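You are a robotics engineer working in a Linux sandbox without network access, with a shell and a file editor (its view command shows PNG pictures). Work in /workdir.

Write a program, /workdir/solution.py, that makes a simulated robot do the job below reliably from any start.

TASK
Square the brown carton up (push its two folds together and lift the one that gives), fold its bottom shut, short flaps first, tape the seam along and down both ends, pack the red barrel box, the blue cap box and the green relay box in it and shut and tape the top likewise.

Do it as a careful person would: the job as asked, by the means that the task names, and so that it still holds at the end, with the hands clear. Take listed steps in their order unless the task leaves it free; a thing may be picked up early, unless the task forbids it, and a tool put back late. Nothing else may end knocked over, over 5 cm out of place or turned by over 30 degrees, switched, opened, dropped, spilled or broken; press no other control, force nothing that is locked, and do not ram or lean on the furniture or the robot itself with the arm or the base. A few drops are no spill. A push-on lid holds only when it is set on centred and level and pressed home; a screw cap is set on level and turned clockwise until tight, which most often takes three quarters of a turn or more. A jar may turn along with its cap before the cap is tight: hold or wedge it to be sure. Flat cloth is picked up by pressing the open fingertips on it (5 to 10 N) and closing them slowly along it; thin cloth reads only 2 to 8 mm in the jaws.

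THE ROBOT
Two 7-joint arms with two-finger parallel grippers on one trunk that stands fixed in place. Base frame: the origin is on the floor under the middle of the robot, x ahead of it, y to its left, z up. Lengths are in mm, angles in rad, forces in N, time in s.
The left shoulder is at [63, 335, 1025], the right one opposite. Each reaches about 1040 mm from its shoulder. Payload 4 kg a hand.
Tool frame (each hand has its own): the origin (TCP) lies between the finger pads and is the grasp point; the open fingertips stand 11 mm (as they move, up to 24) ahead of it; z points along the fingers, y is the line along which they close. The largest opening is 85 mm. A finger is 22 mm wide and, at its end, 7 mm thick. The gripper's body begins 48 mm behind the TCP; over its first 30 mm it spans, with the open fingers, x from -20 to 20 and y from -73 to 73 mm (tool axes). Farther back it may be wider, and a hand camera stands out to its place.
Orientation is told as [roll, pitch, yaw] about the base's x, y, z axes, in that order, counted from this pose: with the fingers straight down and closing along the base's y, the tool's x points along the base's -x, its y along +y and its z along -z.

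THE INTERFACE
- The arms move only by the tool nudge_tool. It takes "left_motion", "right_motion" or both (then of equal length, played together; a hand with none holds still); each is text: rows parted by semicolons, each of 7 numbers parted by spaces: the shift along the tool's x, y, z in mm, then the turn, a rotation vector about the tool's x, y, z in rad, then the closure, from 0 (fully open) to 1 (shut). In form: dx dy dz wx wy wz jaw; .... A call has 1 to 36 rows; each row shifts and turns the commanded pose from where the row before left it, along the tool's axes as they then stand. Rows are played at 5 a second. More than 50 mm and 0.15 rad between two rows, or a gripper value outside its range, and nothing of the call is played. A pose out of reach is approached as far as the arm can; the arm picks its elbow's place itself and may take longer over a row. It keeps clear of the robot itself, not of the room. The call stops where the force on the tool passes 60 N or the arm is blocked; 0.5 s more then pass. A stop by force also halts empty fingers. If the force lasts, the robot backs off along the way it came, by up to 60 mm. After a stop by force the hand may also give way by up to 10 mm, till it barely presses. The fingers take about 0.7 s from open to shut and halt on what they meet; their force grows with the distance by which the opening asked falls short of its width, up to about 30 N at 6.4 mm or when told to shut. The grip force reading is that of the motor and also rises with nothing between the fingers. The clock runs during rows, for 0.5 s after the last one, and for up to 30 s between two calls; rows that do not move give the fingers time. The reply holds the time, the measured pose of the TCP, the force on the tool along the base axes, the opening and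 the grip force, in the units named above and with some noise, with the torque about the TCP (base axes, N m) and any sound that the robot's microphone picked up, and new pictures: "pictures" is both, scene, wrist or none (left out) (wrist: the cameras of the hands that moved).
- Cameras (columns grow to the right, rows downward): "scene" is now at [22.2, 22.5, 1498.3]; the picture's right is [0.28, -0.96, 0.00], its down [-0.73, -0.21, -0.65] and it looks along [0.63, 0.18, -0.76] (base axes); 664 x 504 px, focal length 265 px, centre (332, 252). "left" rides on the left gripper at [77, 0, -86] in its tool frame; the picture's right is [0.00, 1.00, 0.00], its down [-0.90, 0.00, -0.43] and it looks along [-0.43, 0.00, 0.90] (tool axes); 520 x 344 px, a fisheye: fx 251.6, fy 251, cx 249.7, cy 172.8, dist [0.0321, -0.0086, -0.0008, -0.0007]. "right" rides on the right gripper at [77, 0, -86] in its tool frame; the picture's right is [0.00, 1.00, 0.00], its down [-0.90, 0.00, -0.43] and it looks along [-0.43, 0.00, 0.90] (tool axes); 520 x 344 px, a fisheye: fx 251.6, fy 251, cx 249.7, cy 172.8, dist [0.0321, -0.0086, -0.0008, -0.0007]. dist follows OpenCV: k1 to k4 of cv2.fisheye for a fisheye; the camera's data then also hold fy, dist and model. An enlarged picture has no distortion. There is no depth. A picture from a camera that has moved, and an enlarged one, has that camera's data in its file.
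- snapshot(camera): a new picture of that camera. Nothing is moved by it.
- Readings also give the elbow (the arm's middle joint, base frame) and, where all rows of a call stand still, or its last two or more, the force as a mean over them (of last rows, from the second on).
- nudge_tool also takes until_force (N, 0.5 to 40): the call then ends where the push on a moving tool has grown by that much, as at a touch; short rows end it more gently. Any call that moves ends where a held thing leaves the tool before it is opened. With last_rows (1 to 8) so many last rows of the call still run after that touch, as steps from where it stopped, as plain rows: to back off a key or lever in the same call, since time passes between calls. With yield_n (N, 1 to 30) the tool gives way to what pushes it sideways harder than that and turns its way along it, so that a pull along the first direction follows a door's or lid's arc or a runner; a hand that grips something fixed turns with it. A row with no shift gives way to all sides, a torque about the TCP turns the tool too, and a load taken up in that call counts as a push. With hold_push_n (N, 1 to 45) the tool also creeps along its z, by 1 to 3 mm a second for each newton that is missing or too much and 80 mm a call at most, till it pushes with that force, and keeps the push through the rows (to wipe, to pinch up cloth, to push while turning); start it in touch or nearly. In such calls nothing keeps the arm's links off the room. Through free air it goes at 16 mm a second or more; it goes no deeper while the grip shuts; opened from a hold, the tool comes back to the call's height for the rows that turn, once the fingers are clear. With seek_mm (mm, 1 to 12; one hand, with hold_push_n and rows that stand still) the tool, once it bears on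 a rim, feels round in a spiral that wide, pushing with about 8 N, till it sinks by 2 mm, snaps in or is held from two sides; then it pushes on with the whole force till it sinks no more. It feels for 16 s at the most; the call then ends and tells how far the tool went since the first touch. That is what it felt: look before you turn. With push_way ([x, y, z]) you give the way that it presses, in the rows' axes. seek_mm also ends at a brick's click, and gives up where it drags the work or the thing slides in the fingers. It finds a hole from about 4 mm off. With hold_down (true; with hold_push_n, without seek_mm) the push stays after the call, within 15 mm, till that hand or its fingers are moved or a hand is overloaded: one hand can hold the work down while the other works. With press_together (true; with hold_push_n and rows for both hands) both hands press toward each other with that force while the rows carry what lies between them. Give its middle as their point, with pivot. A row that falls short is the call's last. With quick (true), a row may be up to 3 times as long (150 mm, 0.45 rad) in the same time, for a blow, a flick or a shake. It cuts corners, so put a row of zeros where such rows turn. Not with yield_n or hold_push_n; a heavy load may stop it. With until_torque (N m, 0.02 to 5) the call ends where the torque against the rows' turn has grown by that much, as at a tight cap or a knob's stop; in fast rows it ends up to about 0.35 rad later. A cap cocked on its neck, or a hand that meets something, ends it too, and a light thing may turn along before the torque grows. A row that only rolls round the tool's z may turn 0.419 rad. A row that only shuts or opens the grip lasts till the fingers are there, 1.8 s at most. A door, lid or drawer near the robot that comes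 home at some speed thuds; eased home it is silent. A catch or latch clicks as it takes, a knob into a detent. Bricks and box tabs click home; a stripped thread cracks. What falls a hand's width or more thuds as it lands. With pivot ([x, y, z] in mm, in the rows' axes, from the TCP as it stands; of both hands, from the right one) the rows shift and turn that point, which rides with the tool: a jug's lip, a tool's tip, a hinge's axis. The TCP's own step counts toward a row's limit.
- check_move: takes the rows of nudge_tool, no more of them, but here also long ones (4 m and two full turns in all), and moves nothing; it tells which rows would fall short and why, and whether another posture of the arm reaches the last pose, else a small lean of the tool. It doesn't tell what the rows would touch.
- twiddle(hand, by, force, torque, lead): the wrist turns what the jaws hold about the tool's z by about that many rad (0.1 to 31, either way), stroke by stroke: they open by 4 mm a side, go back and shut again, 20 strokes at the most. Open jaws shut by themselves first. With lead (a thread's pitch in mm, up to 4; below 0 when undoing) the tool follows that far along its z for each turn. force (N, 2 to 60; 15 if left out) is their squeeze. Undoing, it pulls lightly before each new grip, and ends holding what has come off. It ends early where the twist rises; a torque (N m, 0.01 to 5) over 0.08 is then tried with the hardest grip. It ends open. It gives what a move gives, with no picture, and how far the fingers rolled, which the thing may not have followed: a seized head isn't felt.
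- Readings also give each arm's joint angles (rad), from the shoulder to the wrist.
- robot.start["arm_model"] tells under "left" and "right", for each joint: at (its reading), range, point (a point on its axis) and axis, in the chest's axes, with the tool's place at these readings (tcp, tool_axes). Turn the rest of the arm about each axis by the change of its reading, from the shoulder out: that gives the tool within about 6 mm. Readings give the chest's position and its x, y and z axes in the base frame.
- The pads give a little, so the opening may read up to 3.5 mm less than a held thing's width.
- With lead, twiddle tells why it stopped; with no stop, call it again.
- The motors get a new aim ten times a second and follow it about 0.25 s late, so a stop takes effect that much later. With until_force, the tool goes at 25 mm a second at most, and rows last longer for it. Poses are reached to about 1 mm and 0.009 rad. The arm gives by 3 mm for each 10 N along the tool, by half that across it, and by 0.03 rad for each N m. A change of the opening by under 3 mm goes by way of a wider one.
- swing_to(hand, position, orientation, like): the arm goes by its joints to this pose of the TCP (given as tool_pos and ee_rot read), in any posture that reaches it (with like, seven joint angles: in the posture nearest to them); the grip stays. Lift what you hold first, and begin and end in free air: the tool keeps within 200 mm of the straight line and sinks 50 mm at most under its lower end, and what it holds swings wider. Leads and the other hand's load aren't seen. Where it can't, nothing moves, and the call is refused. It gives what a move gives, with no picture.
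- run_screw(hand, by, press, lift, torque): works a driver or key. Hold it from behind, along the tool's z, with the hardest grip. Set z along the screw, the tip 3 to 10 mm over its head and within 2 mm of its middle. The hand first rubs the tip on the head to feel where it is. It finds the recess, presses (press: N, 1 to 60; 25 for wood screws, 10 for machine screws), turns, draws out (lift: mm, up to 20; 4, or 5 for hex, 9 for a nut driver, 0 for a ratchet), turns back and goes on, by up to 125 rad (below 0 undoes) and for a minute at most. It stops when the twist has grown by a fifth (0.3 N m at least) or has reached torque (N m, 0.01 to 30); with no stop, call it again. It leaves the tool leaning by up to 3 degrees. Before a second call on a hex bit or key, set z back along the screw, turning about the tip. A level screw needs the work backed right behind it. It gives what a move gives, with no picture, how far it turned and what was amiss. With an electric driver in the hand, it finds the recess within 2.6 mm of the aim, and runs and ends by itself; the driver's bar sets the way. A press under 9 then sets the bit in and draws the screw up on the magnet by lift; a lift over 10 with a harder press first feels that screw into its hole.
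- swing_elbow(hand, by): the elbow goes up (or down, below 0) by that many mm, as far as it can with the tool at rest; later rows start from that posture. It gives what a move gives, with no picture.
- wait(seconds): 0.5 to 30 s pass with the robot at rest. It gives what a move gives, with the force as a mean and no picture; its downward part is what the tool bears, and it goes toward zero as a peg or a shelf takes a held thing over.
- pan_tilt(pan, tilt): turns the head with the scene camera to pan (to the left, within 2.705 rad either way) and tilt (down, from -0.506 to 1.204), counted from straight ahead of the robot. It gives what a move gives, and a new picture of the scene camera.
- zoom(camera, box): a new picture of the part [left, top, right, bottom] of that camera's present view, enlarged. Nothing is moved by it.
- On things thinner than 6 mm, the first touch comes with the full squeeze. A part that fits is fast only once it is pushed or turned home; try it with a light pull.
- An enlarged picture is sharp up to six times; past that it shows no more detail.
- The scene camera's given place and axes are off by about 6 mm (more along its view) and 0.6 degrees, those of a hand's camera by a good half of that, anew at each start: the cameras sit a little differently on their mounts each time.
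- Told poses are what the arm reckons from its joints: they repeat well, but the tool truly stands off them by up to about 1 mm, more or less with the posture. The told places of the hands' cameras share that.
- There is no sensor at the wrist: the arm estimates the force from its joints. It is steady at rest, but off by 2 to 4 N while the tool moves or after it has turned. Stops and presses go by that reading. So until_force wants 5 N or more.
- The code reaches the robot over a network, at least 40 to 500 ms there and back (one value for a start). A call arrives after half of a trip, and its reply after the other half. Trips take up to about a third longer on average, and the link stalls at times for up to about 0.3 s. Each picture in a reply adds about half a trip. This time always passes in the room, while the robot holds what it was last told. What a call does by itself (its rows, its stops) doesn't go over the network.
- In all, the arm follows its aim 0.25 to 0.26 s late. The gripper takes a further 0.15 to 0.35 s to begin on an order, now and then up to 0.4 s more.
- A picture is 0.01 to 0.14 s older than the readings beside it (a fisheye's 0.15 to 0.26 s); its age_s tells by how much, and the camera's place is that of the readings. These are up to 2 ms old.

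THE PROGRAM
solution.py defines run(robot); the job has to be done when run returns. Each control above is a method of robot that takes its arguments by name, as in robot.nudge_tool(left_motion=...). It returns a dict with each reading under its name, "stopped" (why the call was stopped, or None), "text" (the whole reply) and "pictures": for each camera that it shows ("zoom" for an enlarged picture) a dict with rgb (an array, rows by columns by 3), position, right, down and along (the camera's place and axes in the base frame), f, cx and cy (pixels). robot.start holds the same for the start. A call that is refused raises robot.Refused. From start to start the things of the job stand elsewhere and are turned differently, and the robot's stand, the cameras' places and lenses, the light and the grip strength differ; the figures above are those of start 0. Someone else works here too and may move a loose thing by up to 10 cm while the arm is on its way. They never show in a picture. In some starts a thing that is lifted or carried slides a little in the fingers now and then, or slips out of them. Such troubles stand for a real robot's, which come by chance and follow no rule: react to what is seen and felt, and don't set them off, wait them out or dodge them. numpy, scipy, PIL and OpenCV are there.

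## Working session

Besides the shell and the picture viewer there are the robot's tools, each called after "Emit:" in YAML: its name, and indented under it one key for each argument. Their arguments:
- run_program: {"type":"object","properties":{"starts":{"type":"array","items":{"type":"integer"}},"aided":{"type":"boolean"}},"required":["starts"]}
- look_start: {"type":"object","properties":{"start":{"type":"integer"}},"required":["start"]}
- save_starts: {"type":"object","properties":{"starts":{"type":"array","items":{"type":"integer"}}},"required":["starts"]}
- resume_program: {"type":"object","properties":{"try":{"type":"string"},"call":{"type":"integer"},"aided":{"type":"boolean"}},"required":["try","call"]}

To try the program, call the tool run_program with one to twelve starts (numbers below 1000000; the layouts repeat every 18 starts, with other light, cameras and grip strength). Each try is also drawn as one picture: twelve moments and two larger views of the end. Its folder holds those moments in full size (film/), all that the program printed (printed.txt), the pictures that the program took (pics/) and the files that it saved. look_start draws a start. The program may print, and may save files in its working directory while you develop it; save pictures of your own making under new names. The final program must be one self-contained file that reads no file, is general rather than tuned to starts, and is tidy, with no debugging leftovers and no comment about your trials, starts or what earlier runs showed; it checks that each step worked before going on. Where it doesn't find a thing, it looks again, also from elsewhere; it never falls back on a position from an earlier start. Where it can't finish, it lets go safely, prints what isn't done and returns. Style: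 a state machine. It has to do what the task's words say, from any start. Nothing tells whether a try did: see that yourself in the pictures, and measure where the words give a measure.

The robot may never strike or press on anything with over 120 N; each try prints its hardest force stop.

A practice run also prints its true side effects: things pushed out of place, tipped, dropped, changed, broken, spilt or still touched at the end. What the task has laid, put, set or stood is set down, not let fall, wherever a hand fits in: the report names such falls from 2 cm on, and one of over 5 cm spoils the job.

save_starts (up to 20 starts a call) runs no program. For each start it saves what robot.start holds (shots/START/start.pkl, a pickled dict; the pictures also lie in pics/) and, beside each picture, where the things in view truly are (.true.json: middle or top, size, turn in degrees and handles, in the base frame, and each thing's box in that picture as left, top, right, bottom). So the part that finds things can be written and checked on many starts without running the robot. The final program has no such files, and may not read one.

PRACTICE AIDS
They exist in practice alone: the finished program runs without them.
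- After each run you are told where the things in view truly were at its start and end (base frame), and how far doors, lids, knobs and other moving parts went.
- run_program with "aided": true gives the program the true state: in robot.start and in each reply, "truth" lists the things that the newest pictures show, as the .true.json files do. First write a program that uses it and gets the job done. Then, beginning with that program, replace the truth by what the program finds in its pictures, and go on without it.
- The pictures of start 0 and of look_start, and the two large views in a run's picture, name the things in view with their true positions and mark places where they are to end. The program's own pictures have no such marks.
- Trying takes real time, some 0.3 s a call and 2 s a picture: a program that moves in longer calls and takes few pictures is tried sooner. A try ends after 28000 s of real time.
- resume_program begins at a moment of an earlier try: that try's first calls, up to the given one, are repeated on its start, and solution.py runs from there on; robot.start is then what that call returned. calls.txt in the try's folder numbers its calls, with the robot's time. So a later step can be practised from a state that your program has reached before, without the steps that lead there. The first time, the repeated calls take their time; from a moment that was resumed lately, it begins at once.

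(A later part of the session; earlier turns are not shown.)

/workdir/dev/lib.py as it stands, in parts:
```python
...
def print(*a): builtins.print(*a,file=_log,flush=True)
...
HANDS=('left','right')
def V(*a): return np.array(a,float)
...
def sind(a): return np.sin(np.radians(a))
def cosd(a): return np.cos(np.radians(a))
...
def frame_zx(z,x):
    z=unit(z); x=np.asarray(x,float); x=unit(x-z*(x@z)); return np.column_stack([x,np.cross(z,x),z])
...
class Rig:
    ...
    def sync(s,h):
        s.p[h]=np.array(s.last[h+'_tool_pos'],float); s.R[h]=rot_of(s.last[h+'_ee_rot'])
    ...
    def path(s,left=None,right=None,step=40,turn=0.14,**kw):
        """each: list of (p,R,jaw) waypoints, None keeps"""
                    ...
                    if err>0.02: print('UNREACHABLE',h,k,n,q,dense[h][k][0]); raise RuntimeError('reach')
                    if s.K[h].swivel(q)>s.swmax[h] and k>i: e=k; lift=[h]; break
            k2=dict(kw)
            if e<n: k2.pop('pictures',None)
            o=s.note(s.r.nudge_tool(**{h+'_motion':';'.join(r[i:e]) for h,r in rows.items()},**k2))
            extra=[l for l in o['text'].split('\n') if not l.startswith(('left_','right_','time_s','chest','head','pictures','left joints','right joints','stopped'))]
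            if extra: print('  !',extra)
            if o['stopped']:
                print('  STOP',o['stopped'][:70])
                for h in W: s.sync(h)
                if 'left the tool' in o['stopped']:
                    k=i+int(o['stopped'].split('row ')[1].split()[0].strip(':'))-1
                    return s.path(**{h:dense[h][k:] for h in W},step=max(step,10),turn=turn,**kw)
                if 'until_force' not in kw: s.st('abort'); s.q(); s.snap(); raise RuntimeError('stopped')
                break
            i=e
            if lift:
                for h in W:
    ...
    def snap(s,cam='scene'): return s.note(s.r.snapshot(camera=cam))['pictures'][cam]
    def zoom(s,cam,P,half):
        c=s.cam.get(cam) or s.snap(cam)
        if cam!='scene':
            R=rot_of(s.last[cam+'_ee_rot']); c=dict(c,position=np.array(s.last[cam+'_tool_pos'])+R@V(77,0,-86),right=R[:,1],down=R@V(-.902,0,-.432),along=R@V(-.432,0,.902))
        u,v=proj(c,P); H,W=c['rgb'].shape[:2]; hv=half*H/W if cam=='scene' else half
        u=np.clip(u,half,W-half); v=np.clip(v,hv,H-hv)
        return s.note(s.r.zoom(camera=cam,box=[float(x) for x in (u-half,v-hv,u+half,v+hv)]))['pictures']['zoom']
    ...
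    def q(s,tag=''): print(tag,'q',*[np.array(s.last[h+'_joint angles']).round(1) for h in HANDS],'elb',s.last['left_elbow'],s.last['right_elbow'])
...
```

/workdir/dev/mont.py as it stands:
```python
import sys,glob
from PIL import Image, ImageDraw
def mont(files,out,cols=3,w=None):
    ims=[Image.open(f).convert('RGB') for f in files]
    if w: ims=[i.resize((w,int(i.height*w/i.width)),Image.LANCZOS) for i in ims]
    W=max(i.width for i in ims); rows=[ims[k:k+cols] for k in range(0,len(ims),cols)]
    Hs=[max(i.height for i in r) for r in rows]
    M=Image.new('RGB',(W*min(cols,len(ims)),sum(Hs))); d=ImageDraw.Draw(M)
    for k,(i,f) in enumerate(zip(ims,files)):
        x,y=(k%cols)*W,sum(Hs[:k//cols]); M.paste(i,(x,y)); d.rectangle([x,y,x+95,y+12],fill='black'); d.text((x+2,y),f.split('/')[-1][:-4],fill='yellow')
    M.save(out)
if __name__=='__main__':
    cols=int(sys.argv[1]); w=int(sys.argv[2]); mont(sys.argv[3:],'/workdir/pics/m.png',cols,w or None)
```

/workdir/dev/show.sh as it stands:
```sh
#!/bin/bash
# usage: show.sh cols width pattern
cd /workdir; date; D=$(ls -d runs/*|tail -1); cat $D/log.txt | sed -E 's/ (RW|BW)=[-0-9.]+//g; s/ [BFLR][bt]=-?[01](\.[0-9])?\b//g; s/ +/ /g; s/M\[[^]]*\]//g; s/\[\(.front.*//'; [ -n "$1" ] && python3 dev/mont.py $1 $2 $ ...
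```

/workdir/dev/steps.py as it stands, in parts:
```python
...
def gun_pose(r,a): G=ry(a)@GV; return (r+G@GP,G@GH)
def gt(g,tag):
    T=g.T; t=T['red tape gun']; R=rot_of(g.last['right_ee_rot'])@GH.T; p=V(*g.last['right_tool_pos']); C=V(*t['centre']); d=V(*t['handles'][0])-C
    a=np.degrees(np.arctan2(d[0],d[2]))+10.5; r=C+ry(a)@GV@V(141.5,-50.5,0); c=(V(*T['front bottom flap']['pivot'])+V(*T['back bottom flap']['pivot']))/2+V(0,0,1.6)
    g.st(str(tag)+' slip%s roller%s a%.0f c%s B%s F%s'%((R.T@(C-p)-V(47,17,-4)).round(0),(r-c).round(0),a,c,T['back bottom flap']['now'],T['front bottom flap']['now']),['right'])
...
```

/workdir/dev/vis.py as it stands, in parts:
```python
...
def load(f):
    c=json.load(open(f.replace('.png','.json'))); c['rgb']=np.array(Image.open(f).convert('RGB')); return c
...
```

```bash
cd /workdir && cat > dev/e1.py <<'EOF'
def run(robot):
    g=Rig(robot); T=g.T; g.snap()
    c=V(537,-0.5,740)
    r=lambda x,z,y=0: c+V(x,y,173.6+z)
    RL=frame_zx(V(.707*sind(30),-.707*sind(30),-cosd(30)),V(-1,1,0)); tip=RL@V(11,0,11)
    g.p['left']=r(-65,-8)-tip; g.R['left']=RL
    g.path(right=[gun_pose(r(100,-80,-220),5)],step=15); gt(g,'c1')
    g.path(right=[gun_pose(r(143,-50,-150),10)],step=15); gt(g,'c2')
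    g.path(right=[gun_pose(r(140,-50),20)],step=15); gt(g,'ready'); g.q()
    g.path(right=[gun_pose(r(127,-50),20),gun_pose(r(119,-50),20)],step=4); gt(g,'wall')
    g.path(right=[gun_pose(r(*w),20) for w in ((119,0),(120,8),(118,15),(110,17),(103,15),(100,11),(10,11))],step=8); gt(g,'half')
    R2=frame_zx(V(0,-sind(35),-cosd(35)),V(0,1,0)); tip2=R2@V(11,0,11)
    g.path(left=[(r(-65,30)-tip,),(r(-65,40,100)-tip,),(r(40,40,70)-tip2,R2),(r(40,-6,55)-tip2,)],step=20); gt(g,'hold')
    for x,a in ((-50,-20),(-103,-50)):
        g.path(right=[gun_pose(r(x,11),a)],step=10); gt(g,x)
    g.path(right=[gun_pose(r(*w),-62) for w in ((-120,11),(-132,9),(-135,0),(-132,-15))],step=8); gt(g,'corner')
    g.path(right=[gun_pose(r(-120,-20),-62)],step=4); gt(g,'in'); g.q()
    g.path(right=[gun_pose(r(-120,-62),-62)],step=6); gt(g,'down'); g.zoom('scene',r(-113,-20),40)
    for a in (-48,-38,-30,-22):
        g.path(right=[gun_pose(r(-120,-62),a)],step=8); gt(g,a)
    g.zoom('scene',r(-113,-20),40)
    g.path(right=[gun_pose(r(-150,-62),-22)],step=8); gt(g,'away')
    g.path(right=[gun_pose(r(-155,-62,-70),-22)],step=8); gt(g,'away');g.zoom('scene',r(-113,-20),40)
EOF
cat dev/lib.py dev/steps.py dev/e1.py > solution.py; python3 dev/fake.py 26 60
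```

```text
ok calls 22 left ymax 274 arm gap 184
```

Emit:
resume_program:
  try: "026_start2"
  call: 60
  aided: true

```text
start 2: the program ran to its end; ended at 222 s after 24 calls; force stops 0; side effects: w carton front bottom is still touched; w gun is still touched; picture: runs/028_start2/film.png
truly, at the start (base frame, mm): brown carton middle [609.0, 67.0, 742.0], turned -90.0 degrees; red barrel box middle [492.0, 369.0, 755.0], turned 170.0 degrees; brown carton inside top [566.0, 67.0, 818.0], turned -90.0 degrees; blue cap box middle [788.0, 323.0, 758.0], turned -32.0 degrees; green relay box middle [647.0, 330.0, 756.0], turned 145.0 degrees; brown carton back bottom flap middle [521.0, -83.0, 751.0], turned to 0.0 degrees (shut 90.0, open 0.0); brown carton back wall middle [607.0, -83.0, 751.0], turned to 178.0 degrees (shut 90.0, open 0.0); brown carton back top flap middle [694.0, -84.0, 751.0], turned to 0.0 degrees (shut 90.0, open 0.0); brown carton front bottom flap middle [522.0, 67.0, 742.0], turned to 0.0 degrees (shut 90.0, open 0.0); brown carton left bottom flap middle [526.0, 102.0, 748.0], turned to 0.0 degrees (shut 90.0, open 0.0); brown carton left wall middle [609.0, 102.0, 748.0], turned to 2.0 degrees (shut 90.0, open 0.0); brown carton front top flap middle [695.0, 66.0, 742.0], turned to 0.0 degrees (shut 90.0, open 0.0); brown carton left top flap middle [691.0, 101.0, 748.0], turned to 0.0 degrees (shut 90.0, open 0.0); red tape gun middle [609.0, -331.0, 769.0], turned 10.0 degrees; leaflet middle [919.0, 10.0, 873.0], turned -90.0 degrees
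truly, at the end (base frame, mm): brown carton middle [545.0, 75.0, 864.0], turned -179.0 degrees; red barrel box middle [492.0, 369.0, 755.0], turned 170.0 degrees; brown carton inside top [546.0, -2.0, 906.0], turned -179.0 degrees; blue cap box middle [788.0, 323.0, 758.0], turned -32.0 degrees; green relay box middle [647.0, 330.0, 756.0], turned 145.0 degrees; brown carton front bottom flap middle [546.0, 37.0, 912.0], turned to 90.4 degrees (shut 90.0, open 0.0); red tape gun middle [375.0, -72.0, 1006.0], turned -2.0 degrees; brown carton back bottom flap middle [541.0, -41.0, 912.0], turned to 90.4 degrees (shut 90.0, open 0.0); brown carton right bottom flap middle [469.0, -4.0, 905.0], turned to 94.9 degrees (shut 90.0, open 0.0); brown carton front top flap middle [545.0, 75.0, 778.0], turned to 0.2 degrees (shut 90.0, open 0.0); brown carton right wall middle [431.0, -4.0, 864.0], turned to 87.5 degrees (shut 90.0, open 0.0); brown carton right top flap middle [431.0, -3.0, 782.0], turned to 0.0 degrees (shut 90.0, open 0.0); leaflet middle [919.0, 10.0, 873.0], turned -90.0 degrees
truly, parts that move: brown carton back bottom flap turns from 90 (shut) to 0 (open) degrees: 0 at the start, 0 to 90.4 on the way, 90.4 at the end; brown carton back wall turns from 90 (shut) to 0 (open) degrees: 178 at the start, 92.5 to 178 on the way, 92.5 at the end; brown carton back top flap turns from 90 (shut) to 0 (open) degrees: 0 at the start, 0 to 2.9 on the way, 0.7 at the end; brown carton front bottom flap turns from 90 (shut) to 0 (open) degrees: 0 at the start, 0 to 90.4 on the way, 90.4 at the end; brown carton left bottom flap turns from 90 (shut) to 0 (open) degrees: 0 at the start, 0 to 0 on the way, 0 at the end; brown carton left wall turns from 90 (shut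) to 0 (open) degrees: 2 at the start, 2 to 2 on the way, 2 at the end; brown carton front top flap turns from 90 (shut) to 0 (open) degrees: 0 at the start, -1.1 to 1.4 on the way, 0.2 at the end; brown carton left top flap turns from 90 (shut) to 0 (open) degrees: 0 at the start, 0 to 0 on the way, 0 at the end
```

```bash
cd /workdir && dev/show.sh 3 500 zoom 3
```

```text
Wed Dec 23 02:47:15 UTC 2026
c1 slip[ 1. 1. -2.] roller[ 100. -217. -81.] a5 c[537. 0. 913.6] B90.4 F90.4 t=173 | r e[-0.3 0.8 0.1] F[-3.7 -0.6 -3.9]  w22.0
 elbow right 25 -> 18 [-0.2 0.2 0.6]
c2 slip[ 2. 1. -2.] roller[ 144. -148. -51.] a10 c[537. 0. 913.6] B90.4 F90.4 t=178 | r e[0.3 0.3 0.5] F[-1.9 -1.1 -5.4]  w22.0
ready slip[ 1. 1. -2.] roller[140. 3. -52.] a20 c[537. 0. 913.6] B90.4 F90.4 t=181 | r e[-1.3 1. 0.2] F[-3.1 -1.5 -5.7]  w22.0
 q [ 0.9 0.4 0.3 2. -0.7 0.3 -2.3] [-0.1 1.4 -0.3 0.7 -1.6 1.5 -1.3] elb [164.9, 208.9, 1414.1] [473.9, -360.1, 1095.0]
wall slip[ 2. 1. -2.] roller[126. 1. -55.] a18 c[537. 0. 913.6] B90.4 F90.4 t=183 | r e[ 0.4 -0.4 0.8] F[ 0.7 -1.3 -5.2]  w22.3
 ! ['heard: rip, rip']
half slip[ 2. 0. -2.] roller[ 7. 2. 12.] a21 c[537. 0. 913.6] B90.4 F90.4 t=189 | r e[0.2 0.3 1.5] F[-3. -1.8 -0.9]  w22.0
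 STOP stopped in row 3 (left hand): the held thing left the tool; the comman
hold slip[ 2. 0. -2.] roller[ 7. 4. 12.] a21 c[537. -2.5 913.6] B90.4 F90.4 t=194 | r e[0.1 0.3 1.5] F[-2.8 -1. -5.2]  w22.0
 ! ['heard: rip, rip']
-50 slip[ 1. -0. 0.] roller[-54. 2. 13.] a-18 c[537. -3. 913.6] B90.4 F90.4 t=199 | r e[ 0.4 -0.4 3.9] F[-3.5 -1.4 -4.9]  w22.0
 ! ['heard: rip']
-103 slip[1. 0. 0.] roller[-105. 2. 15.] a-49 c[537. -3. 913.6] B90.4 F90.4 t=203 | r e[-0.4 -0.8 6. ] F[-3.1 -0.6 -4.3]  w22.0
corner slip[ 1. -1. 0.] roller[-136. 2. -12.] a-60 c[537. -3. 913.6] B90.4 F90.4 t=206 | r e[-1.3 -0.7 7.1] F[-4.9 -1. -4.9]  w22.0
in slip[ 1. -1. 0.] roller[-126. 2. -20.] a-60 c[537. -3. 913.6] B90.4 F90.4 t=208 | r e[-2.2 -0.4 7.2] F[-6.7 1.2 -5.4]  w22.0
 q [ 0.3 0.7 0.1 1.5 -0.8 1. -1.3] [-0.2 1. -0.4 2.4 -1.4 1.4 1.1] elb [315.9, 265.9, 1353.0] [399.0, -402.8, 1263.1]
down slip[ 1. -1. -0.] roller[-127. 3. -62.] a-60 c[537.5 -3. 913.6] B90.4 F90.4 t=210 | r e[-2.2 0.1 6.5] F[-7.5 -0.9 -4. ]  w22.0
-48 slip[ 1. -1. 0.] roller[-128. 2. -61.] a-46 c[537.5 -3. 913.6] B90.3 F90.4 t=212 | r e[-1.4 -0.4 6.6] F[-6.5 0.5 -4.3]  w22.3
 ! ['heard: snap']
-38 slip[ 1. -1. -0.] roller[-129. 2. -59.] a-36 c[538.5 -3. 913.6] B90.3 F90.4 t=214 | r e[-2.5 -0.8 6.7] F[-8.7 -0.7 -3.5]  w22.3
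-30 slip[ 1. -2. 1.] roller[-139. 2. -58.] a-27 c[541.5 -2.5 913.6] B90.3 F90.4 t=215 | r e[-4.5 0.5 8.5] F[-10.3 -1.6 1.3]  w22.3
-22 slip[ 1. -3. 1.] roller[-146. 2. -53.] a-18 c[543. -2. 913.6] B90.4 F90.4 t=217 | r e[-6.7 1. 11.8] F[-14.3 -1.9 6.7]  w23.2
away slip[ 1. -0. 1.] roller[-161. 0. -58.] a-20 c[543. -2. 913.6] B90.4 F90.4 t=219 | r e[-0.5 -0.4 6. ] F[-2.9 -0.7 -4.1]  w22.3
away slip[ 1. -0. 0.] roller[-165. -69. -58.] a-21 c[543. -2. 913.6] B90.4 F90.4 t=221 | r e[-0.4 -0.3 6. ] F[-4.6 -1.5 -4.4]  w22.3
```

View /workdir/pics/m.png

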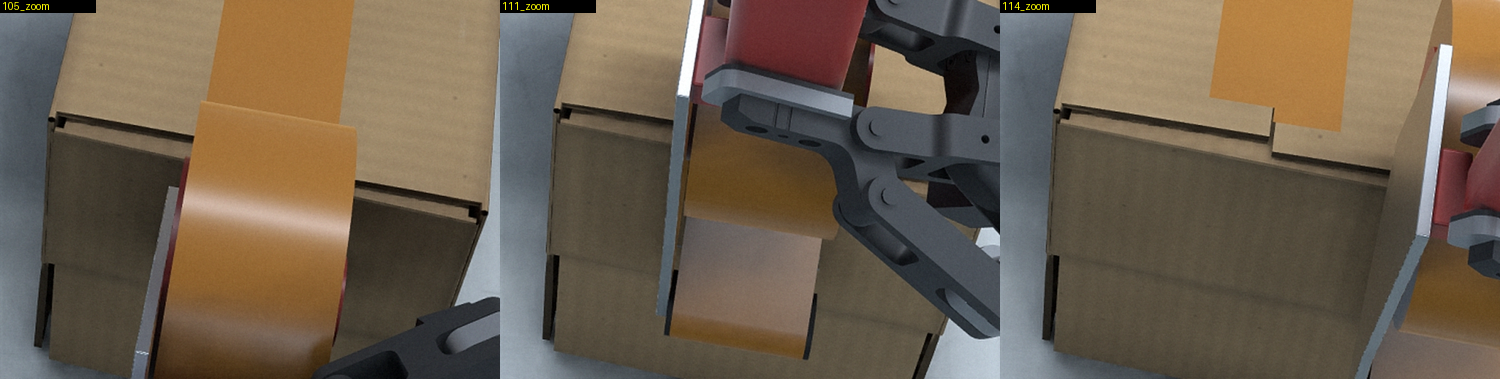

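```bash
cd /workdir && cat runs/028*/calls.txt | tail -25 | tr '\n' ';'; python3 - <<'EOF'
import pickle,glob
H=pickle.load(open(glob.glob('/workdir/runs/028*')[0]+'/states.pkl','rb'))
for i,s in enumerate(H):
    if s.get('stopped'): print(i,s['stopped'])
print(H[3]['text'][:1500])
print([t['name'] for t in H[-1]['truth']])
print([t for t in H[-1]['truth'] if 'gun' in t['name']])
EOF
```

```text
60 170.9 s snapshot;61 171.2 s snapshot;62 173.3 s nudge_tool;63 174.8 s nudge_tool;64 176.1 s swing_elbow;65 177.7 s nudge_tool;66 180.8 s nudge_tool;67 182.8 s nudge_tool;68 188.7 s nudge_tool;69 190.0 s nudge_tool;70 194.1 s nudge_tool;71 199.0 s nudge_tool;72 202.7 s nudge_tool;73 206.1 s nudge_tool;74 207.6 s nudge_tool;75 209.8 s nudge_tool;76 210.0 s zoom;77 212.1 s nudge_tool;78 213.8 s nudge_tool;79 215.4 s nudge_tool;80 216.9 s nudge_tool;81 217.2 s zoom;82 218.8 s nudge_tool;83 221.4 s nudge_tool;84 221.6 s zoom;9 stopped in row 3 (left hand): the held thing left the tool; the commanded pose is now the measured one
time_s: 174.8
left_tool_pos: [476.9, -4.4, 927.1]
left_ee_rot: [0.007, -0.536, -0.793]
left_wrist_force: [1.1, 0.3, 11.1]
left_ft_torque: [-0.22, 0.14, -0.2]
left_width: 86.5
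left_finger_force: 2.9
left_joint angles: [0.892, 0.386, 0.346, 1.988, -0.724, 0.332, -2.318]
left_elbow: [164.9, 208.9, 1414.1]
right_tool_pos: [711.7, -194.2, 1028.4]
right_ee_rot: [2.754, -1.23, -1.197]
right_wrist_force: [-2.6, -0.6, -2.6]
right_ft_torque: [-0.22, 0.01, -0.58]
right_width: 22.0
right_finger_force: 23.6
right_joint angles: [-0.389, 1.381, -0.417, 0.867, -1.347, 1.723, -1.124]
right_elbow: [439.9, -492.1, 1106.9]
right joints allow a turn about the tool's z of: [1.92, -4.189]
chest position: [-0.1, 0.1, 1025.0]
chest axes: [[1.0, 0.0, 0.0001], [0.0, 1.0, 0.0], [-0.0001, 0.0, 1.0]]
head pan, tilt: [0.209, 0.878]
['red tape gun', 'brown carton', 'red barrel box', 'brown carton inside', 'blue cap box', 'green relay box', 'brown carton right bottom flap', 'brown carton back bottom flap', 'brown carton front bottom flap', 'brown carton right wall', 'brown carton back wall', 'brown carton right top flap', 'brown carton back top flap', 'brown carton front top flap', 'wide-bore barrel', 'narrow-bore barrel', 'leaflet']
[{'name': 'red tape gun', 'centre': [375.0, -71.0, 1006.0], 'size': [307.0, 125.0, 58.0], 'yaw': -2.0, 'tilt': 89, 'foot_top_z': [840.0, 1172.0], 'handles': [[326.0, -70.0, 1088.0]], 'time': None}]
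```

View /workdir/runs/028_start2/film.png

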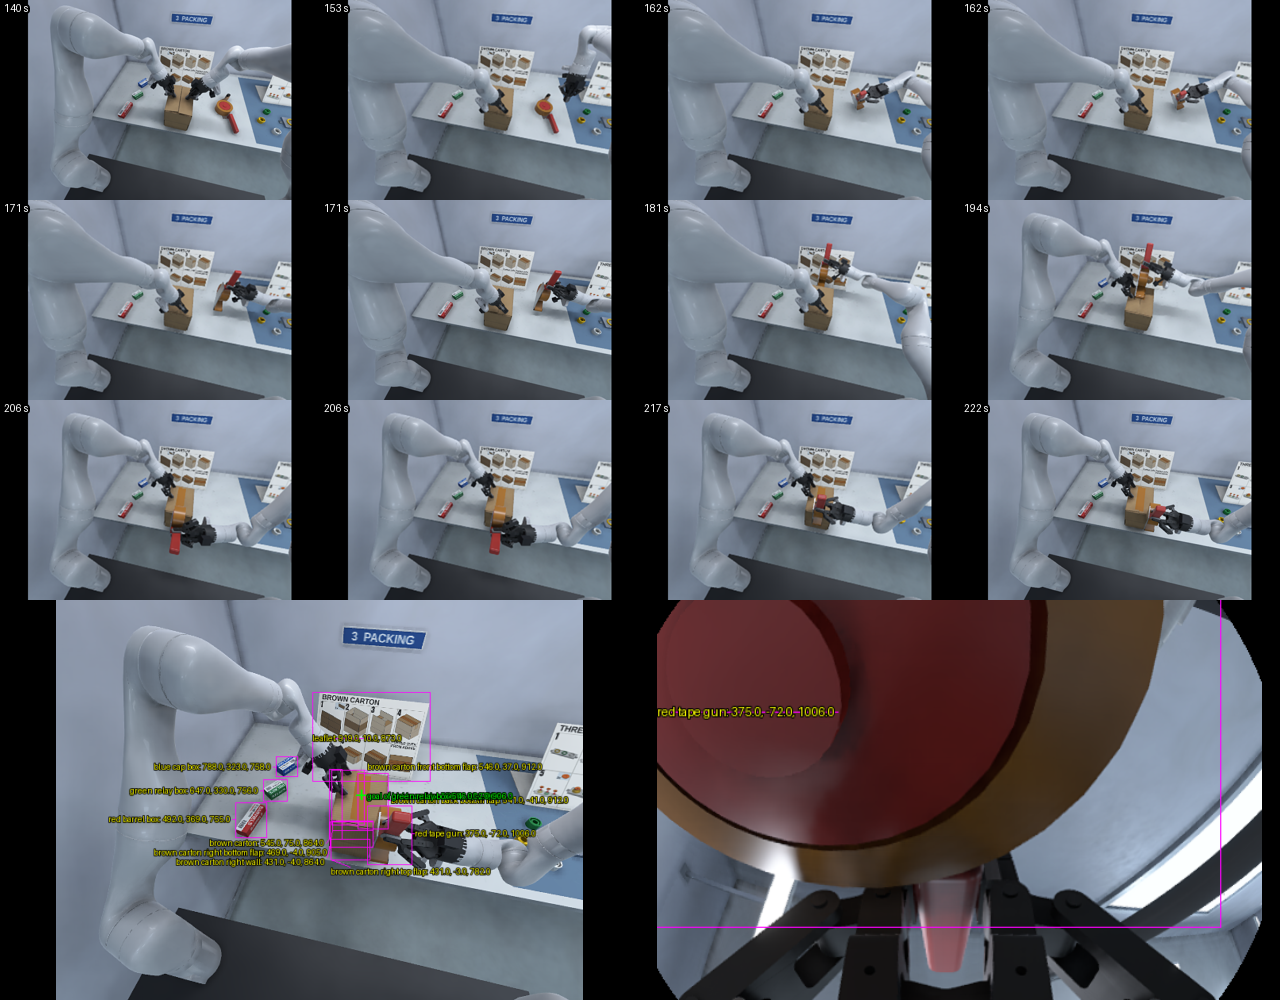

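```bash
cd /workdir && python3 - <<'EOF'
s=open('/workdir/dev/lib.py').read()
s=s.replace("""                print('  STOP',o['stopped'][:70])
                for h in W: s.sync(h)""","""                print('  STOP',o['stopped'][:70])
                for h in HANDS: s.sync(h)""")
open('/workdir/dev/lib.py','w').write(s)
EOF
cat > dev/e1.py <<'EOF'
def run(robot):
    g=Rig(robot); T=g.T; g.snap()
    c=V(537,-2.5,740)
    r=lambda x,z,y=0: c+V(x,y,173.6+z)
    for x,a in ((-50,-20),(-103,-55)):
        g.path(right=[gun_pose(r(x,10),a)],step=10); gt(g,x)
    for w in ((-113,10),(-120,8),(-125,3),(-126,-3),(-123,-10),(-118,-15),(-118,-30),(-118,-45),(-118,-62)):
        g.path(right=[gun_pose(r(*w),-62)],step=4); gt(g,w)
    g.snap('left')
    for a in (-54,-48,-43,-38):
        g.path(right=[gun_pose(r(-118,-62),a)],step=8); gt(g,a)
    g.path(right=[gun_pose(r(-150,-62),-38)],step=8); gt(g,'away')
    g.path(right=[gun_pose(r(-155,-62,-70),-38)],step=8); gt(g,'away');g.zoom('scene',r(-113,-20),40)
    g.path(left=[(g.p['left']+V(0,30,100),)])
    R=frame_zx(V(-.1,-.3,-1),V(1,0,0)); g.path(left=[(r(190,60,30),R)]); g.snap('left'); g.zoom('left',r(113,-30),80)
EOF
cat dev/lib.py dev/steps.py dev/e1.py > solution.py; python3 dev/fake.py 28 70
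```

```text
4] w22.0
away slip[150. 266.  -5.] roller[ 7.  4. 12.] a21 c[537.   -2.5 913.6] B90.4 F90.4 t=0 | r e[-0.  0.  0.] F[-2.8 -1.  -5.2] M[ 0.16 -0.05 -0.54] w22.0
away slip[153. 270. -75.] roller[ 7.  4. 12.] a21 c[537.   -2.5 913.6] B90.4 F90.4 t=0 | r e[-0.  0.  0.] F[-2.8 -1.  -5.2] M[ 0.16 -0.05 -0.54] w22.0
UNREACHABLE left 9 12 [ 0.25  1.32  0.17  0.03 -0.6   2.02 -0.73] [701.95  36.57 982.72]
Traceback (most recent call last):
  File "/workdir/dev/fake.py", line 36, in <module>
    try: ns['run'](f)
         ~~~~~~~~~^^^
  File "/workdir/solution.py", line 256, in run
    R=frame_zx(V(-.1,-.3,-1),V(1,0,0)); g.path(left=[(r(190,60,30),R)]); g.snap('left'); g.zoom('left',r(113,-30),80)
                                        ~~~~~~^^^^^^^^^^^^^^^^^^^^^^^^^
  File "/workdir/solution.py", line 108, in path
    if err>0.02: print('UNREACHABLE',h,k,n,q,dense[h][k][0]); raise RuntimeError('reach')
                                                              ^^^^^^^^^^^^^^^^^^^^^^^^^^^
RuntimeError: reach
```

Emit:
resume_program:
  try: "028_start2"
  call: 70
  aided: true

```text
start 2: the program crashed; ended at 228 s after 21 calls; force stops 0; side effects: w carton back bottom is still touched; w gun is still touched; picture: runs/029_start2/film.png
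truly, at the start (base frame, mm): brown carton middle [609.0, 67.0, 742.0], turned -90.0 degrees; red barrel box middle [492.0, 369.0, 755.0], turned 170.0 degrees; brown carton inside top [566.0, 67.0, 818.0], turned -90.0 degrees; blue cap box middle [788.0, 323.0, 758.0], turned -32.0 degrees; green relay box middle [647.0, 330.0, 756.0], turned 145.0 degrees; brown carton back bottom flap middle [521.0, -83.0, 751.0], turned to 0.0 degrees (shut 90.0, open 0.0); brown carton back wall middle [607.0, -83.0, 751.0], turned to 178.0 degrees (shut 90.0, open 0.0); brown carton back top flap middle [694.0, -84.0, 751.0], turned to 0.0 degrees (shut 90.0, open 0.0); brown carton front bottom flap middle [522.0, 67.0, 742.0], turned to 0.0 degrees (shut 90.0, open 0.0); brown carton left bottom flap middle [526.0, 102.0, 748.0], turned to 0.0 degrees (shut 90.0, open 0.0); brown carton left wall middle [609.0, 102.0, 748.0], turned to 2.0 degrees (shut 90.0, open 0.0); brown carton front top flap middle [695.0, 66.0, 742.0], turned to 0.0 degrees (shut 90.0, open 0.0); brown carton left top flap middle [691.0, 101.0, 748.0], turned to 0.0 degrees (shut 90.0, open 0.0); red tape gun middle [609.0, -331.0, 769.0], turned 10.0 degrees; leaflet middle [919.0, 10.0, 873.0], turned -90.0 degrees
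truly, at the end (base frame, mm): brown carton middle [280.0, 121.0, 788.0], turned 171.0 degrees; red barrel box middle [492.0, 369.0, 755.0], turned 170.0 degrees; brown carton inside top [243.0, 44.0, 808.0], turned 171.0 degrees; blue cap box middle [788.0, 323.0, 758.0], turned -32.0 degrees; green relay box middle [647.0, 330.0, 756.0], turned 145.0 degrees; red tape gun middle [355.0, -67.0, 972.0], turned 3.0 degrees; brown carton left bottom flap middle [290.0, 35.0, 868.0], turned to 94.6 degrees (shut 90.0, open 0.0); brown carton left wall middle [346.0, 33.0, 872.0], turned to 92.3 degrees (shut 90.0, open 0.0); brown carton back bottom flap middle [223.0, -1.0, 826.0], turned to 58.4 degrees (shut 90.0, open 0.0); brown carton back wall middle [275.0, -33.0, 781.0], turned to 87.7 degrees (shut 90.0, open 0.0); brown carton left top flap middle [410.0, 33.0, 820.0], turned to 2.2 degrees (shut 90.0, open 0.0); brown carton front bottom flap middle [222.0, 90.0, 830.0], turned to 52.7 degrees (shut 90.0, open 0.0); brown carton back top flap middle [343.0, -33.0, 728.0], turned to -0.1 degrees (shut 90.0, open 0.0); brown carton right bottom flap middle [200.0, 52.0, 753.0], turned to 94.5 degrees (shut 90.0, open 0.0); brown carton front top flap middle [348.0, 120.0, 735.0], turned to 0.8 degrees (shut 90.0, open 0.0); brown carton right wall middle [209.0, 54.0, 697.0], turned to 92.3 degrees (shut 90.0, open 0.0)
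truly, parts that move: brown carton back bottom flap turns from 90 (shut) to 0 (open) degrees: 0 at the start, 0 to 90.4 on the way, 58.4 at the end; brown carton back wall turns from 90 (shut) to 0 (open) degrees: 178 at the start, 87.6 to 178 on the way, 87.7 at the end; brown carton back top flap turns from 90 (shut) to 0 (open) degrees: 0 at the start, -0.1 to 1.3 on the way, -0.1 at the end; brown carton front bottom flap turns from 90 (shut) to 0 (open) degrees: 0 at the start, 0 to 90.4 on the way, 52.7 at the end; brown carton left bottom flap turns from 90 (shut) to 0 (open) degrees: 0 at the start, 0 to 95 on the way, 94.6 at the end; brown carton left wall turns from 90 (shut) to 0 (open) degrees: 2 at the start, 2 to 92.4 on the way, 92.3 at the end; brown carton front top flap turns from 90 (shut) to 0 (open) degrees: 0 at the start, 0 to 1.3 on the way, 0.8 at the end; brown carton left top flap turns from 90 (shut) to 0 (open) degrees: 0 at the start, 0 to 6.5 on the way, 2.2 at the end
Traceback (most recent call last):
  File "solution.py", line 256, in run
    R=frame_zx(V(-.1,-.3,-1),V(1,0,0)); g.path(left=[(r(190,60,30),R)]); g.snap('left'); g.zoom('left',r(113,-30),80)
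                                        ~~~~~~^^^^^^^^^^^^^^^^^^^^^^^^^
  File "solution.py", line 108, in path
    if err>0.02: print('UNREACHABLE',h,k,n,q,dense[h][k][0]); raise RuntimeError('reach')
                                                              ^^^^^^^^^^^^^^^^^^^^^^^^^^^
RuntimeError: reach
```

```bash
cd /workdir && dev/show.sh 4 420 "" 4
```

```text
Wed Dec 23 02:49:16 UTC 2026
 ! ['heard: snap']
-50 slip[30. -1. -5.] roller[252. -33. 76.] a-19 c[243. 36. 819.1] B54.3 F52.8 t=199 | r e[ 0.1 0.2 -0.1] F[-3.5 -0.6 -5.8]  w22.0
-103 slip[30. -0. -5.] roller[214. -33. 86.] a-55 c[243. 36. 819.1] B54.2 F52.8 t=204 | r e[-0.5 0.6 -0.3] F[-4.5 -0.2 -5. ]  w22.0
(-113, 10) slip[31. -1. -5.] roller[206. -33. 88.] a-61 c[243. 36. 819.1] B54.2 F52.8 t=206 | r e[-0.9 0.9 -0.4] F[-4.6 -1. -5.4]  w22.0
(-120, 8) slip[30. -1. -5.] roller[200. -33. 87.] a-62 c[243. 36. 819.1] B54.2 F52.8 t=207 | r e[0. 0.4 0.2] F[-3.2 -0.6 -3.9]  w22.0
(-125, 3) slip[31. -1. -6.] roller[193. -33. 80.] a-61 c[243. 36. 819.1] B54.2 F52.8 t=208 | r e[-0.5 0.1 -0.2] F[-3.3 -0.3 -3.8]  w22.0
(-126, -3) slip[30. -1. -6.] roller[192. -33. 74.] a-61 c[243. 36. 819.1] B54.2 F52.8 t=209 | r e[-0.1 0.1 -0.2] F[-4.7 0.6 -3.1]  w22.0
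(-123, -10) slip[30. -1. -5.] roller[197. -33. 69.] a-62 c[243. 36. 819.1] B54.2 F52.8 t=210 | r e[-0.4 0.4 0.1] F[-3.6 0.3 -4.5]  w22.0
(-118, -15) slip[31. -1. -5.] roller[200. -32. 62.] a-61 c[243. 36. 819.1] B54.2 F52.8 t=212 | r e[-0.3 1.2 -0.1] F[-3.4 -0.6 -4.5]  w22.0
(-118, -30) slip[30. -1. -5.] roller[200. -33. 47.] a-61 c[243. 36. 819.1] B54.2 F52.8 t=213 | r e[-0.2 0.4 -0.5] F[-3.9 -1.5 -4.7]  w22.0
(-118, -45) slip[30. -0. -5.] roller[202. -33. 34.] a-62 c[243. 36. 819.1] B54.2 F52.8 t=215 | r e[-0.4 0.9 0.1] F[-3.9 -0.9 -5.3]  w22.0
(-118, -62) slip[30. -1. -5.] roller[200. -33. 15.] a-61 c[243. 36. 819.1] B54.2 F52.8 t=216 | r e[ 0. 0.6 -0.3] F[-3.7 -0.1 -5.5]  w22.0
-54 slip[30. -0. -5.] roller[201. -32. 15.] a-54 c[243. 36. 819.1] B54.2 F52.8 t=218 | r e[0.3 0.9 0. ] F[-4.1 1. -5.3]  w22.0
-48 slip[31. -1. -6.] roller[199. -32. 12.] a-48 c[243. 36. 819.1] B54.2 F52.8 t=220 | r e[0.5 0.6 0.8] F[-4.9 0.1 -4.4]  w22.0
-43 slip[30. -1. -5.] roller[194. -32. 9.] a-42 c[243. 36. 819.1] B54.2 F52.7 t=221 | r e[-0.3 0.8 0.3] F[-4.8 -0.3 -5.9]  w22.0
-38 slip[31. -1. -5.] roller[192. -32. 8.] a-37 c[243. 36. 819.1] B54.2 F52.7 t=222 | r e[0.1 1. 0.8] F[-5. -0.2 -4.8]  w22.0
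away slip[31. 1. -5.] roller[174. -38. 16.] a-40 c[239.5 41.5 816.1] B58.9 F52.7 t=224 | r e[0.5 1. 0.8] F[-1.5 0.5 -2.6]  w22.0
away slip[31. 1. -4.] roller[ 166. -112. 13.] a-39 c[239.5 43.5 816.1] B58.4 F52.7 t=226 | r e[ 0.1 0.2 -0.1] F[-2.5 -0.7 -2.3]  w22.0
UNREACHABLE left 9 12 [ 0.26 1.32 0.14 0.03 -0.57 2.03 -0.73] [701.72 36.83 983.55]
```

View /workdir/pics/m.png

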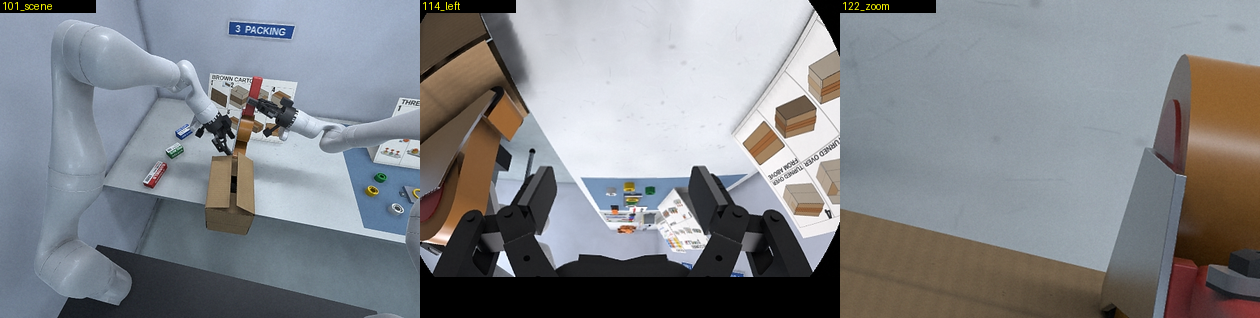

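```bash
cd /workdir
cat > dev/e1.py <<'EOF'
def run(robot):
    g=Rig(robot); T=g.T; g.snap()
    c=V(537,-0.5,740)
    r=lambda x,z,y=0: c+V(x,y,173.6+z)
    RL=frame_zx(V(.707*sind(30),-.707*sind(30),-cosd(30)),V(-1,1,0)); tip=RL@V(11,0,11)
    g.p['left']=r(-65,-8)-tip; g.R['left']=RL
    g.path(right=[gun_pose(r(100,-80,-220),5)],step=15); gt(g,'c1')
    g.path(right=[gun_pose(r(143,-50,-150),10)],step=15); gt(g,'c2')
    g.path(right=[gun_pose(r(140,-50),20)],step=15); gt(g,'ready'); g.q()
    g.path(right=[gun_pose(r(127,-50),20),gun_pose(r(119,-50),20)],step=4); gt(g,'wall')
    for w in ((119,-35),(119,-20),(119,0),(120,8),(118,15),(110,17),(103,15),(100,11),(80,11),(60,11),(10,11)):
        g.path(right=[gun_pose(r(*w),20)],step=8); gt(g,w)
    R2=frame_zx(V(0,-sind(35),-cosd(35)),V(0,1,0)); tip2=R2@V(11,0,11)
    g.path(left=[(r(-65,30)-tip,),(r(-65,40,100)-tip,),(r(40,40,70)-tip2,R2),(r(40,-6,55)-tip2,)],step=20); gt(g,'hold')
    for x,a in ((-50,-20),(-103,-55)):
        g.path(right=[gun_pose(r(x,10),a)],step=10); gt(g,x)
    for w in ((-113,10),(-120,8),(-125,3),(-126,-3),(-123,-10),(-118,-15),(-118,-30),(-118,-45),(-118,-62)):
        g.path(right=[gun_pose(r(*w),-62)],step=4); gt(g,w)
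    g.snap('left')
    for a in (-54,-48,-43,-38):
        g.path(right=[gun_pose(r(-118,-62),a)],step=8); gt(g,a)
    g.path(right=[gun_pose(r(-150,-62),-38)],step=8); gt(g,'away')
    g.path(right=[gun_pose(r(-155,-62,-70),-38)],step=8); gt(g,'away');g.zoom('scene',r(-113,-20),40)
    g.path(left=[(g.p['left']+V(0,30,100),)])
    R=frame_zx(V(.2,-.3,-1),V(1,0,0)); g.path(left=[(r(150,50,30),R)]); g.snap('left'); g.zoom('left',r(113,-30),80)
EOF
cat dev/lib.py dev/steps.py dev/e1.py > solution.py; python3 dev/fake.py 26 60
```

```text
ok calls 41 left ymax 274 arm gap 184
```

Emit:
resume_program:
  try: "026_start2"
  call: 60
  aided: true

```text
start 2: the program ran to its end; ended at 240 s after 43 calls; force stops 0; side effects: w gun is still touched; picture: runs/030_start2/film.png
truly, at the start (base frame, mm): brown carton middle [609.0, 67.0, 742.0], turned -90.0 degrees; red barrel box middle [492.0, 369.0, 755.0], turned 170.0 degrees; brown carton inside top [566.0, 67.0, 818.0], turned -90.0 degrees; blue cap box middle [788.0, 323.0, 758.0], turned -32.0 degrees; green relay box middle [647.0, 330.0, 756.0], turned 145.0 degrees; brown carton back bottom flap middle [521.0, -83.0, 751.0], turned to 0.0 degrees (shut 90.0, open 0.0); brown carton back wall middle [607.0, -83.0, 751.0], turned to 178.0 degrees (shut 90.0, open 0.0); brown carton back top flap middle [694.0, -84.0, 751.0], turned to 0.0 degrees (shut 90.0, open 0.0); brown carton front bottom flap middle [522.0, 67.0, 742.0], turned to 0.0 degrees (shut 90.0, open 0.0); brown carton left bottom flap middle [526.0, 102.0, 748.0], turned to 0.0 degrees (shut 90.0, open 0.0); brown carton left wall middle [609.0, 102.0, 748.0], turned to 2.0 degrees (shut 90.0, open 0.0);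 brown carton front top flap middle [695.0, 66.0, 742.0], turned to 0.0 degrees (shut 90.0, open 0.0); brown carton left top flap middle [691.0, 101.0, 748.0], turned to 0.0 degrees (shut 90.0, open 0.0); red tape gun middle [609.0, -331.0, 769.0], turned 10.0 degrees; leaflet middle [919.0, 10.0, 873.0], turned -90.0 degrees
truly, at the end (base frame, mm): brown carton middle [541.0, 76.0, 864.0], turned -179.0 degrees; red barrel box middle [492.0, 369.0, 755.0], turned 170.0 degrees; brown carton inside top [542.0, -1.0, 906.0], turned -179.0 degrees; blue cap box middle [788.0, 323.0, 758.0], turned -32.0 degrees; green relay box middle [647.0, 330.0, 756.0], turned 145.0 degrees; red tape gun middle [335.0, -71.0, 992.0], turned 0.0 degrees; brown carton left bottom flap middle [613.0, 2.0, 905.0], turned to 95.6 degrees (shut 90.0, open 0.0); brown carton left wall middle [651.0, 1.0, 864.0], turned to 87.5 degrees (shut 90.0, open 0.0); brown carton front bottom flap middle [542.0, 38.0, 912.0], turned to 90.4 degrees (shut 90.0, open 0.0); brown carton back bottom flap middle [537.0, -39.0, 912.0], turned to 90.3 degrees (shut 90.0, open 0.0); brown carton left top flap middle [651.0, 1.0, 782.0], turned to 0.0 degrees (shut 90.0, open 0.0); brown carton right wall middle [427.0, -2.0, 864.0], turned to 87.5 degrees (shut 90.0, open 0.0); brown carton right bottom flap middle [465.0, -3.0, 905.0], turned to 94.9 degrees (shut 90.0, open 0.0); brown carton front top flap middle [541.0, 76.0, 778.0], turned to 0.5 degrees (shut 90.0, open 0.0); leaflet middle [919.0, 10.0, 873.0], turned -90.0 degrees; brown carton right top flap middle [427.0, -2.0, 782.0], turned to 0.0 degrees (shut 90.0, open 0.0)
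truly, parts that move: brown carton back bottom flap turns from 90 (shut) to 0 (open) degrees: 0 at the start, 0 to 90.4 on the way, 90.3 at the end; brown carton back wall turns from 90 (shut) to 0 (open) degrees: 178 at the start, 92.5 to 178 on the way, 92.5 at the end; brown carton back top flap turns from 90 (shut) to 0 (open) degrees: 0 at the start, 0 to 2.6 on the way, 0.8 at the end; brown carton front bottom flap turns from 90 (shut) to 0 (open) degrees: 0 at the start, 0 to 90.4 on the way, 90.4 at the end; brown carton left bottom flap turns from 90 (shut) to 0 (open) degrees: 0 at the start, 0 to 95.6 on the way, 95.6 at the end; brown carton left wall turns from 90 (shut) to 0 (open) degrees: 2 at the start, 2 to 87.5 on the way, 87.5 at the end; brown carton front top flap turns from 90 (shut) to 0 (open) degrees: 0 at the start, -0.9 to 1.4 on the way, 0.5 at the end; brown carton left top flap turns from 90 (shut) to 0 (open) degrees: 0 at the start, 0 to 0 on the way, 0 at the end
```

```bash
cd /workdir && dev/show.sh 4 420 "" 4 | sed -E 's/B90.[0-9] F90.[0-9] t=[0-9]+ \| r//; s/ 913.6//'
```

```text
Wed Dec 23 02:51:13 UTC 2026
c1 slip[ 2. 0. -3.] roller[ 100. -217. -81.] a5 c[537. 0.]  e[0.1 0.8 0.4] F[-3.6 -0.5 -4. ]  w22.0
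 elbow right 25 -> 19 [-0.4 0.1 0.7]
c2 slip[ 2. 1. -3.] roller[ 143. -147. -53.] a10 c[537. 0.]  e[-0.5 0.6 -1.4] F[-4. -0.2 -5.3]  w22.0
ready slip[ 1. 1. -2.] roller[139. 2. -52.] a20 c[537. 0.]  e[-0.9 0.4 -0.8] F[-3.8 -1.5 -4.7]  w22.0
 q [ 0.9 0.4 0.3 2. -0.7 0.3 -2.3] [-0.1 1.4 -0.4 0.7 -1.6 1.5 -1.3] elb [164.9, 208.9, 1414.1] [473.9, -362.2, 1093.8]
wall slip[ 1. 2. -2.] roller[127. 2. -54.] a18 c[537. 0.]  e[0.8 0.2 1.4] F[ 1.4 -1.5 -4.7]  w22.3
(119, -35) slip[ 1. 2. -2.] roller[128. 1. -41.] a17 c[537. 0.]  e[ 0.6 -0.4 0.4] F[ 0.3 -2.8 -4.5]  w22.3
(119, -20) slip[ 2. 1. -2.] roller[126. 2. -25.] a18 c[537. 0.]  e[0.4 0.1 1. ] F[ 0.3 -2.2 -4.3]  w22.3
(119, 0) slip[ 2. 2. -2.] roller[126. 1. -5.] a18 c[537. 0.]  e[ 0. -0.3 0.7] F[ 0.3 -1.8 -2.7]  w22.3
(120, 8) slip[ 2. 1. -2.] roller[120. 2. 5.] a20 c[537. 0.]  e[-1. 0.5 -0.1] F[-3.8 -1.2 -3.8]  w22.0
(118, 15) slip[ 2. 1. -2.] roller[118. 2. 13.] a20 c[537. 0.]  e[-1.2 0.1 0.8] F[-2.8 -0.9 -4.6]  w22.0
(110, 17) slip[ 1. 1. -2.] roller[110. 2. 15.] a20 c[537. 0.]  e[-1.2 0.3 0.3] F[-2.8 -2.1 -4.6]  w22.0
(103, 15) slip[ 1. 0. -2.] roller[103. 2. 14.] a20 c[537. 0.]  e[-0.9 0.4 1.1] F[-4.1 -1.7 -4.2]  w22.0
(100, 11) slip[ 2. 0. -2.] roller[98. 3. 12.] a20 c[537. 0.]  e[-1.1 1. 2.5] F[-1.2 -1.1 0. ]  w22.0
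 ! ['heard: rip, rip']
(80, 11) slip[ 1. -0. -2.] roller[74. 2. 13.] a21 c[537. 0.]  e[-1.7 0.6 0.9] F[-2.5 -2.4 0.5]  w22.0
 ! ['heard: rip']
(60, 11) slip[ 2. -0. -2.] roller[54. 2. 13.] a21 c[537. 0.]  e[-1.5 0.6 1.3] F[-3.3 -0.9 -0.1]  w22.0
 ! ['heard: rip']
(10, 11) slip[ 2. -1. -2.] roller[ 4. 2. 13.] a21 c[537. 0.]  e[-1.2 0.5 1. ] F[-2.7 -1.6 -0.3]  w22.0
 STOP stopped in row 3 (left hand): the held thing left the tool; the comman
hold slip[ 2. -0. -2.] roller[ 5. 4. 12.] a21 c[537. -2.]  e[-0.1 -0.3 0.5] F[-3.8 -1. -3.3]  w22.0
 ! ['heard: rip, rip']
-50 slip[0. 0. 0.] roller[-49. 2. 11.] a-20 c[537. -2.5]  e[-0.7 -0.4 1. ] F[-2. -0.5 2.7]  w22.0
 ! ['heard: rip, rip']
-103 slip[-0. 1. 0.] roller[-101. 2. 12.] a-56 c[537. -2.5]  e[-0.3 -0.5 -1.6] F[-3.6 -0.1 -2.1]  w22.0
 ! ['heard: rip']
(-113, 10) slip[-1. 0. 1.] roller[-113. 2. 10.] a-62 c[537. -2.5]  e[-0.3 0.2 -1.7] F[-3.4 -0.7 -1.6]  w22.0
(-120, 8) slip[-0. 1. 1.] roller[-121. 0. 4.] a-61 c[537. -2.5]  e[ 0.3 -0.4 -2.6] F[-3.2 0.6 -3. ]  w22.0
(-125, 3) slip[-1. 0. 1.] roller[-128. 0. -1.] a-61 c[537. -2.5]  e[-0.3 -0.6 -2.5] F[-3.6 0.3 -3.4]  w22.0
(-126, -3) slip[-0. 0. 0.] roller[-126. 2. -5.] a-62 c[537. -2.5]  e[ 0.6 -0.4 -1.8] F[-3.2 -0.3 -5. ]  w22.0
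(-123, -10) slip[ 0. -0. 1.] roller[-126. 2. -13.] a-61 c[537.5 -2.5]  e[-0.8 -0.2 -1.4] F[-6.5 0.7 -3.3]  w22.0
 ! ['heard: rip']
(-118, -15) slip[-0. -1. 1.] roller[-127. 2. -22.] a-60 c[538.5 -3.]  e[-2. 0.2 -0.9] F[-8.2 0.8 -5.4]  w22.3
(-118, -30) slip[-0. -1. 0.] roller[-127. 3. -37.] a-60 c[539. -3.]  e[-1.9 0.5 -1.1] F[-7.6 -0.9 -4.4]  w22.3
 ! ['heard: rip']
(-118, -45) slip[-0. -1. 0.] roller[-126. 3. -51.] a-60 c[539. -3.]  e[-1.9 0.6 -1.5] F[-7.7 0.3 -4.4]  w22.3
(-118, -62) slip[ 0. -1. 0.] roller[-126. 3. -69.] a-60 c[539. -3.]  e[-1.3 0.4 -1.2] F[-7.7 -0.3 -4.1]  w22.3
-54 slip[ 1. -2. 0.] roller[-126. 2. -68.] a-52 c[539. -2.5]  e[-0.6 0.3 -0.7] F[-7.2 -2.1 -4.7]  w22.9
-48 slip[ 0. -1. 0.] roller[-125. 2. -66.] a-46 c[539. -2.5]  e[ 0.1 0.7 -0.4] F[-6. 1.3 -5.4]  w22.9
 ! ['heard: snap']
-43 slip[ 1. -2. 0.] roller[-127. 2. -67.] a-41 c[539. -2.5]  e[-0.9 0.5 -0.4] F[-7.6 -1.2 -4.8]  w22.9
-38 slip[ 1. -2. 0.] roller[-132. 2. -65.] a-36 c[541.5 -2.]  e[-2.7 0.4 0.9] F[-8.9 -0.5 -1.9]  w22.9
away slip[ 1. -1. 1.] roller[-159. 1. -65.] a-37 c[541.5 -2.]  e[-0. 0. -1.] F[-2.7 0.3 -3.6]  w22.3
away slip[ 1. -1. 0.] roller[-163. -69. -65.] a-37 c[541.5 -2.]  e[ 0.7 -0.4 -1.4] F[-2.7 1. -4.7]  w22.3
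```

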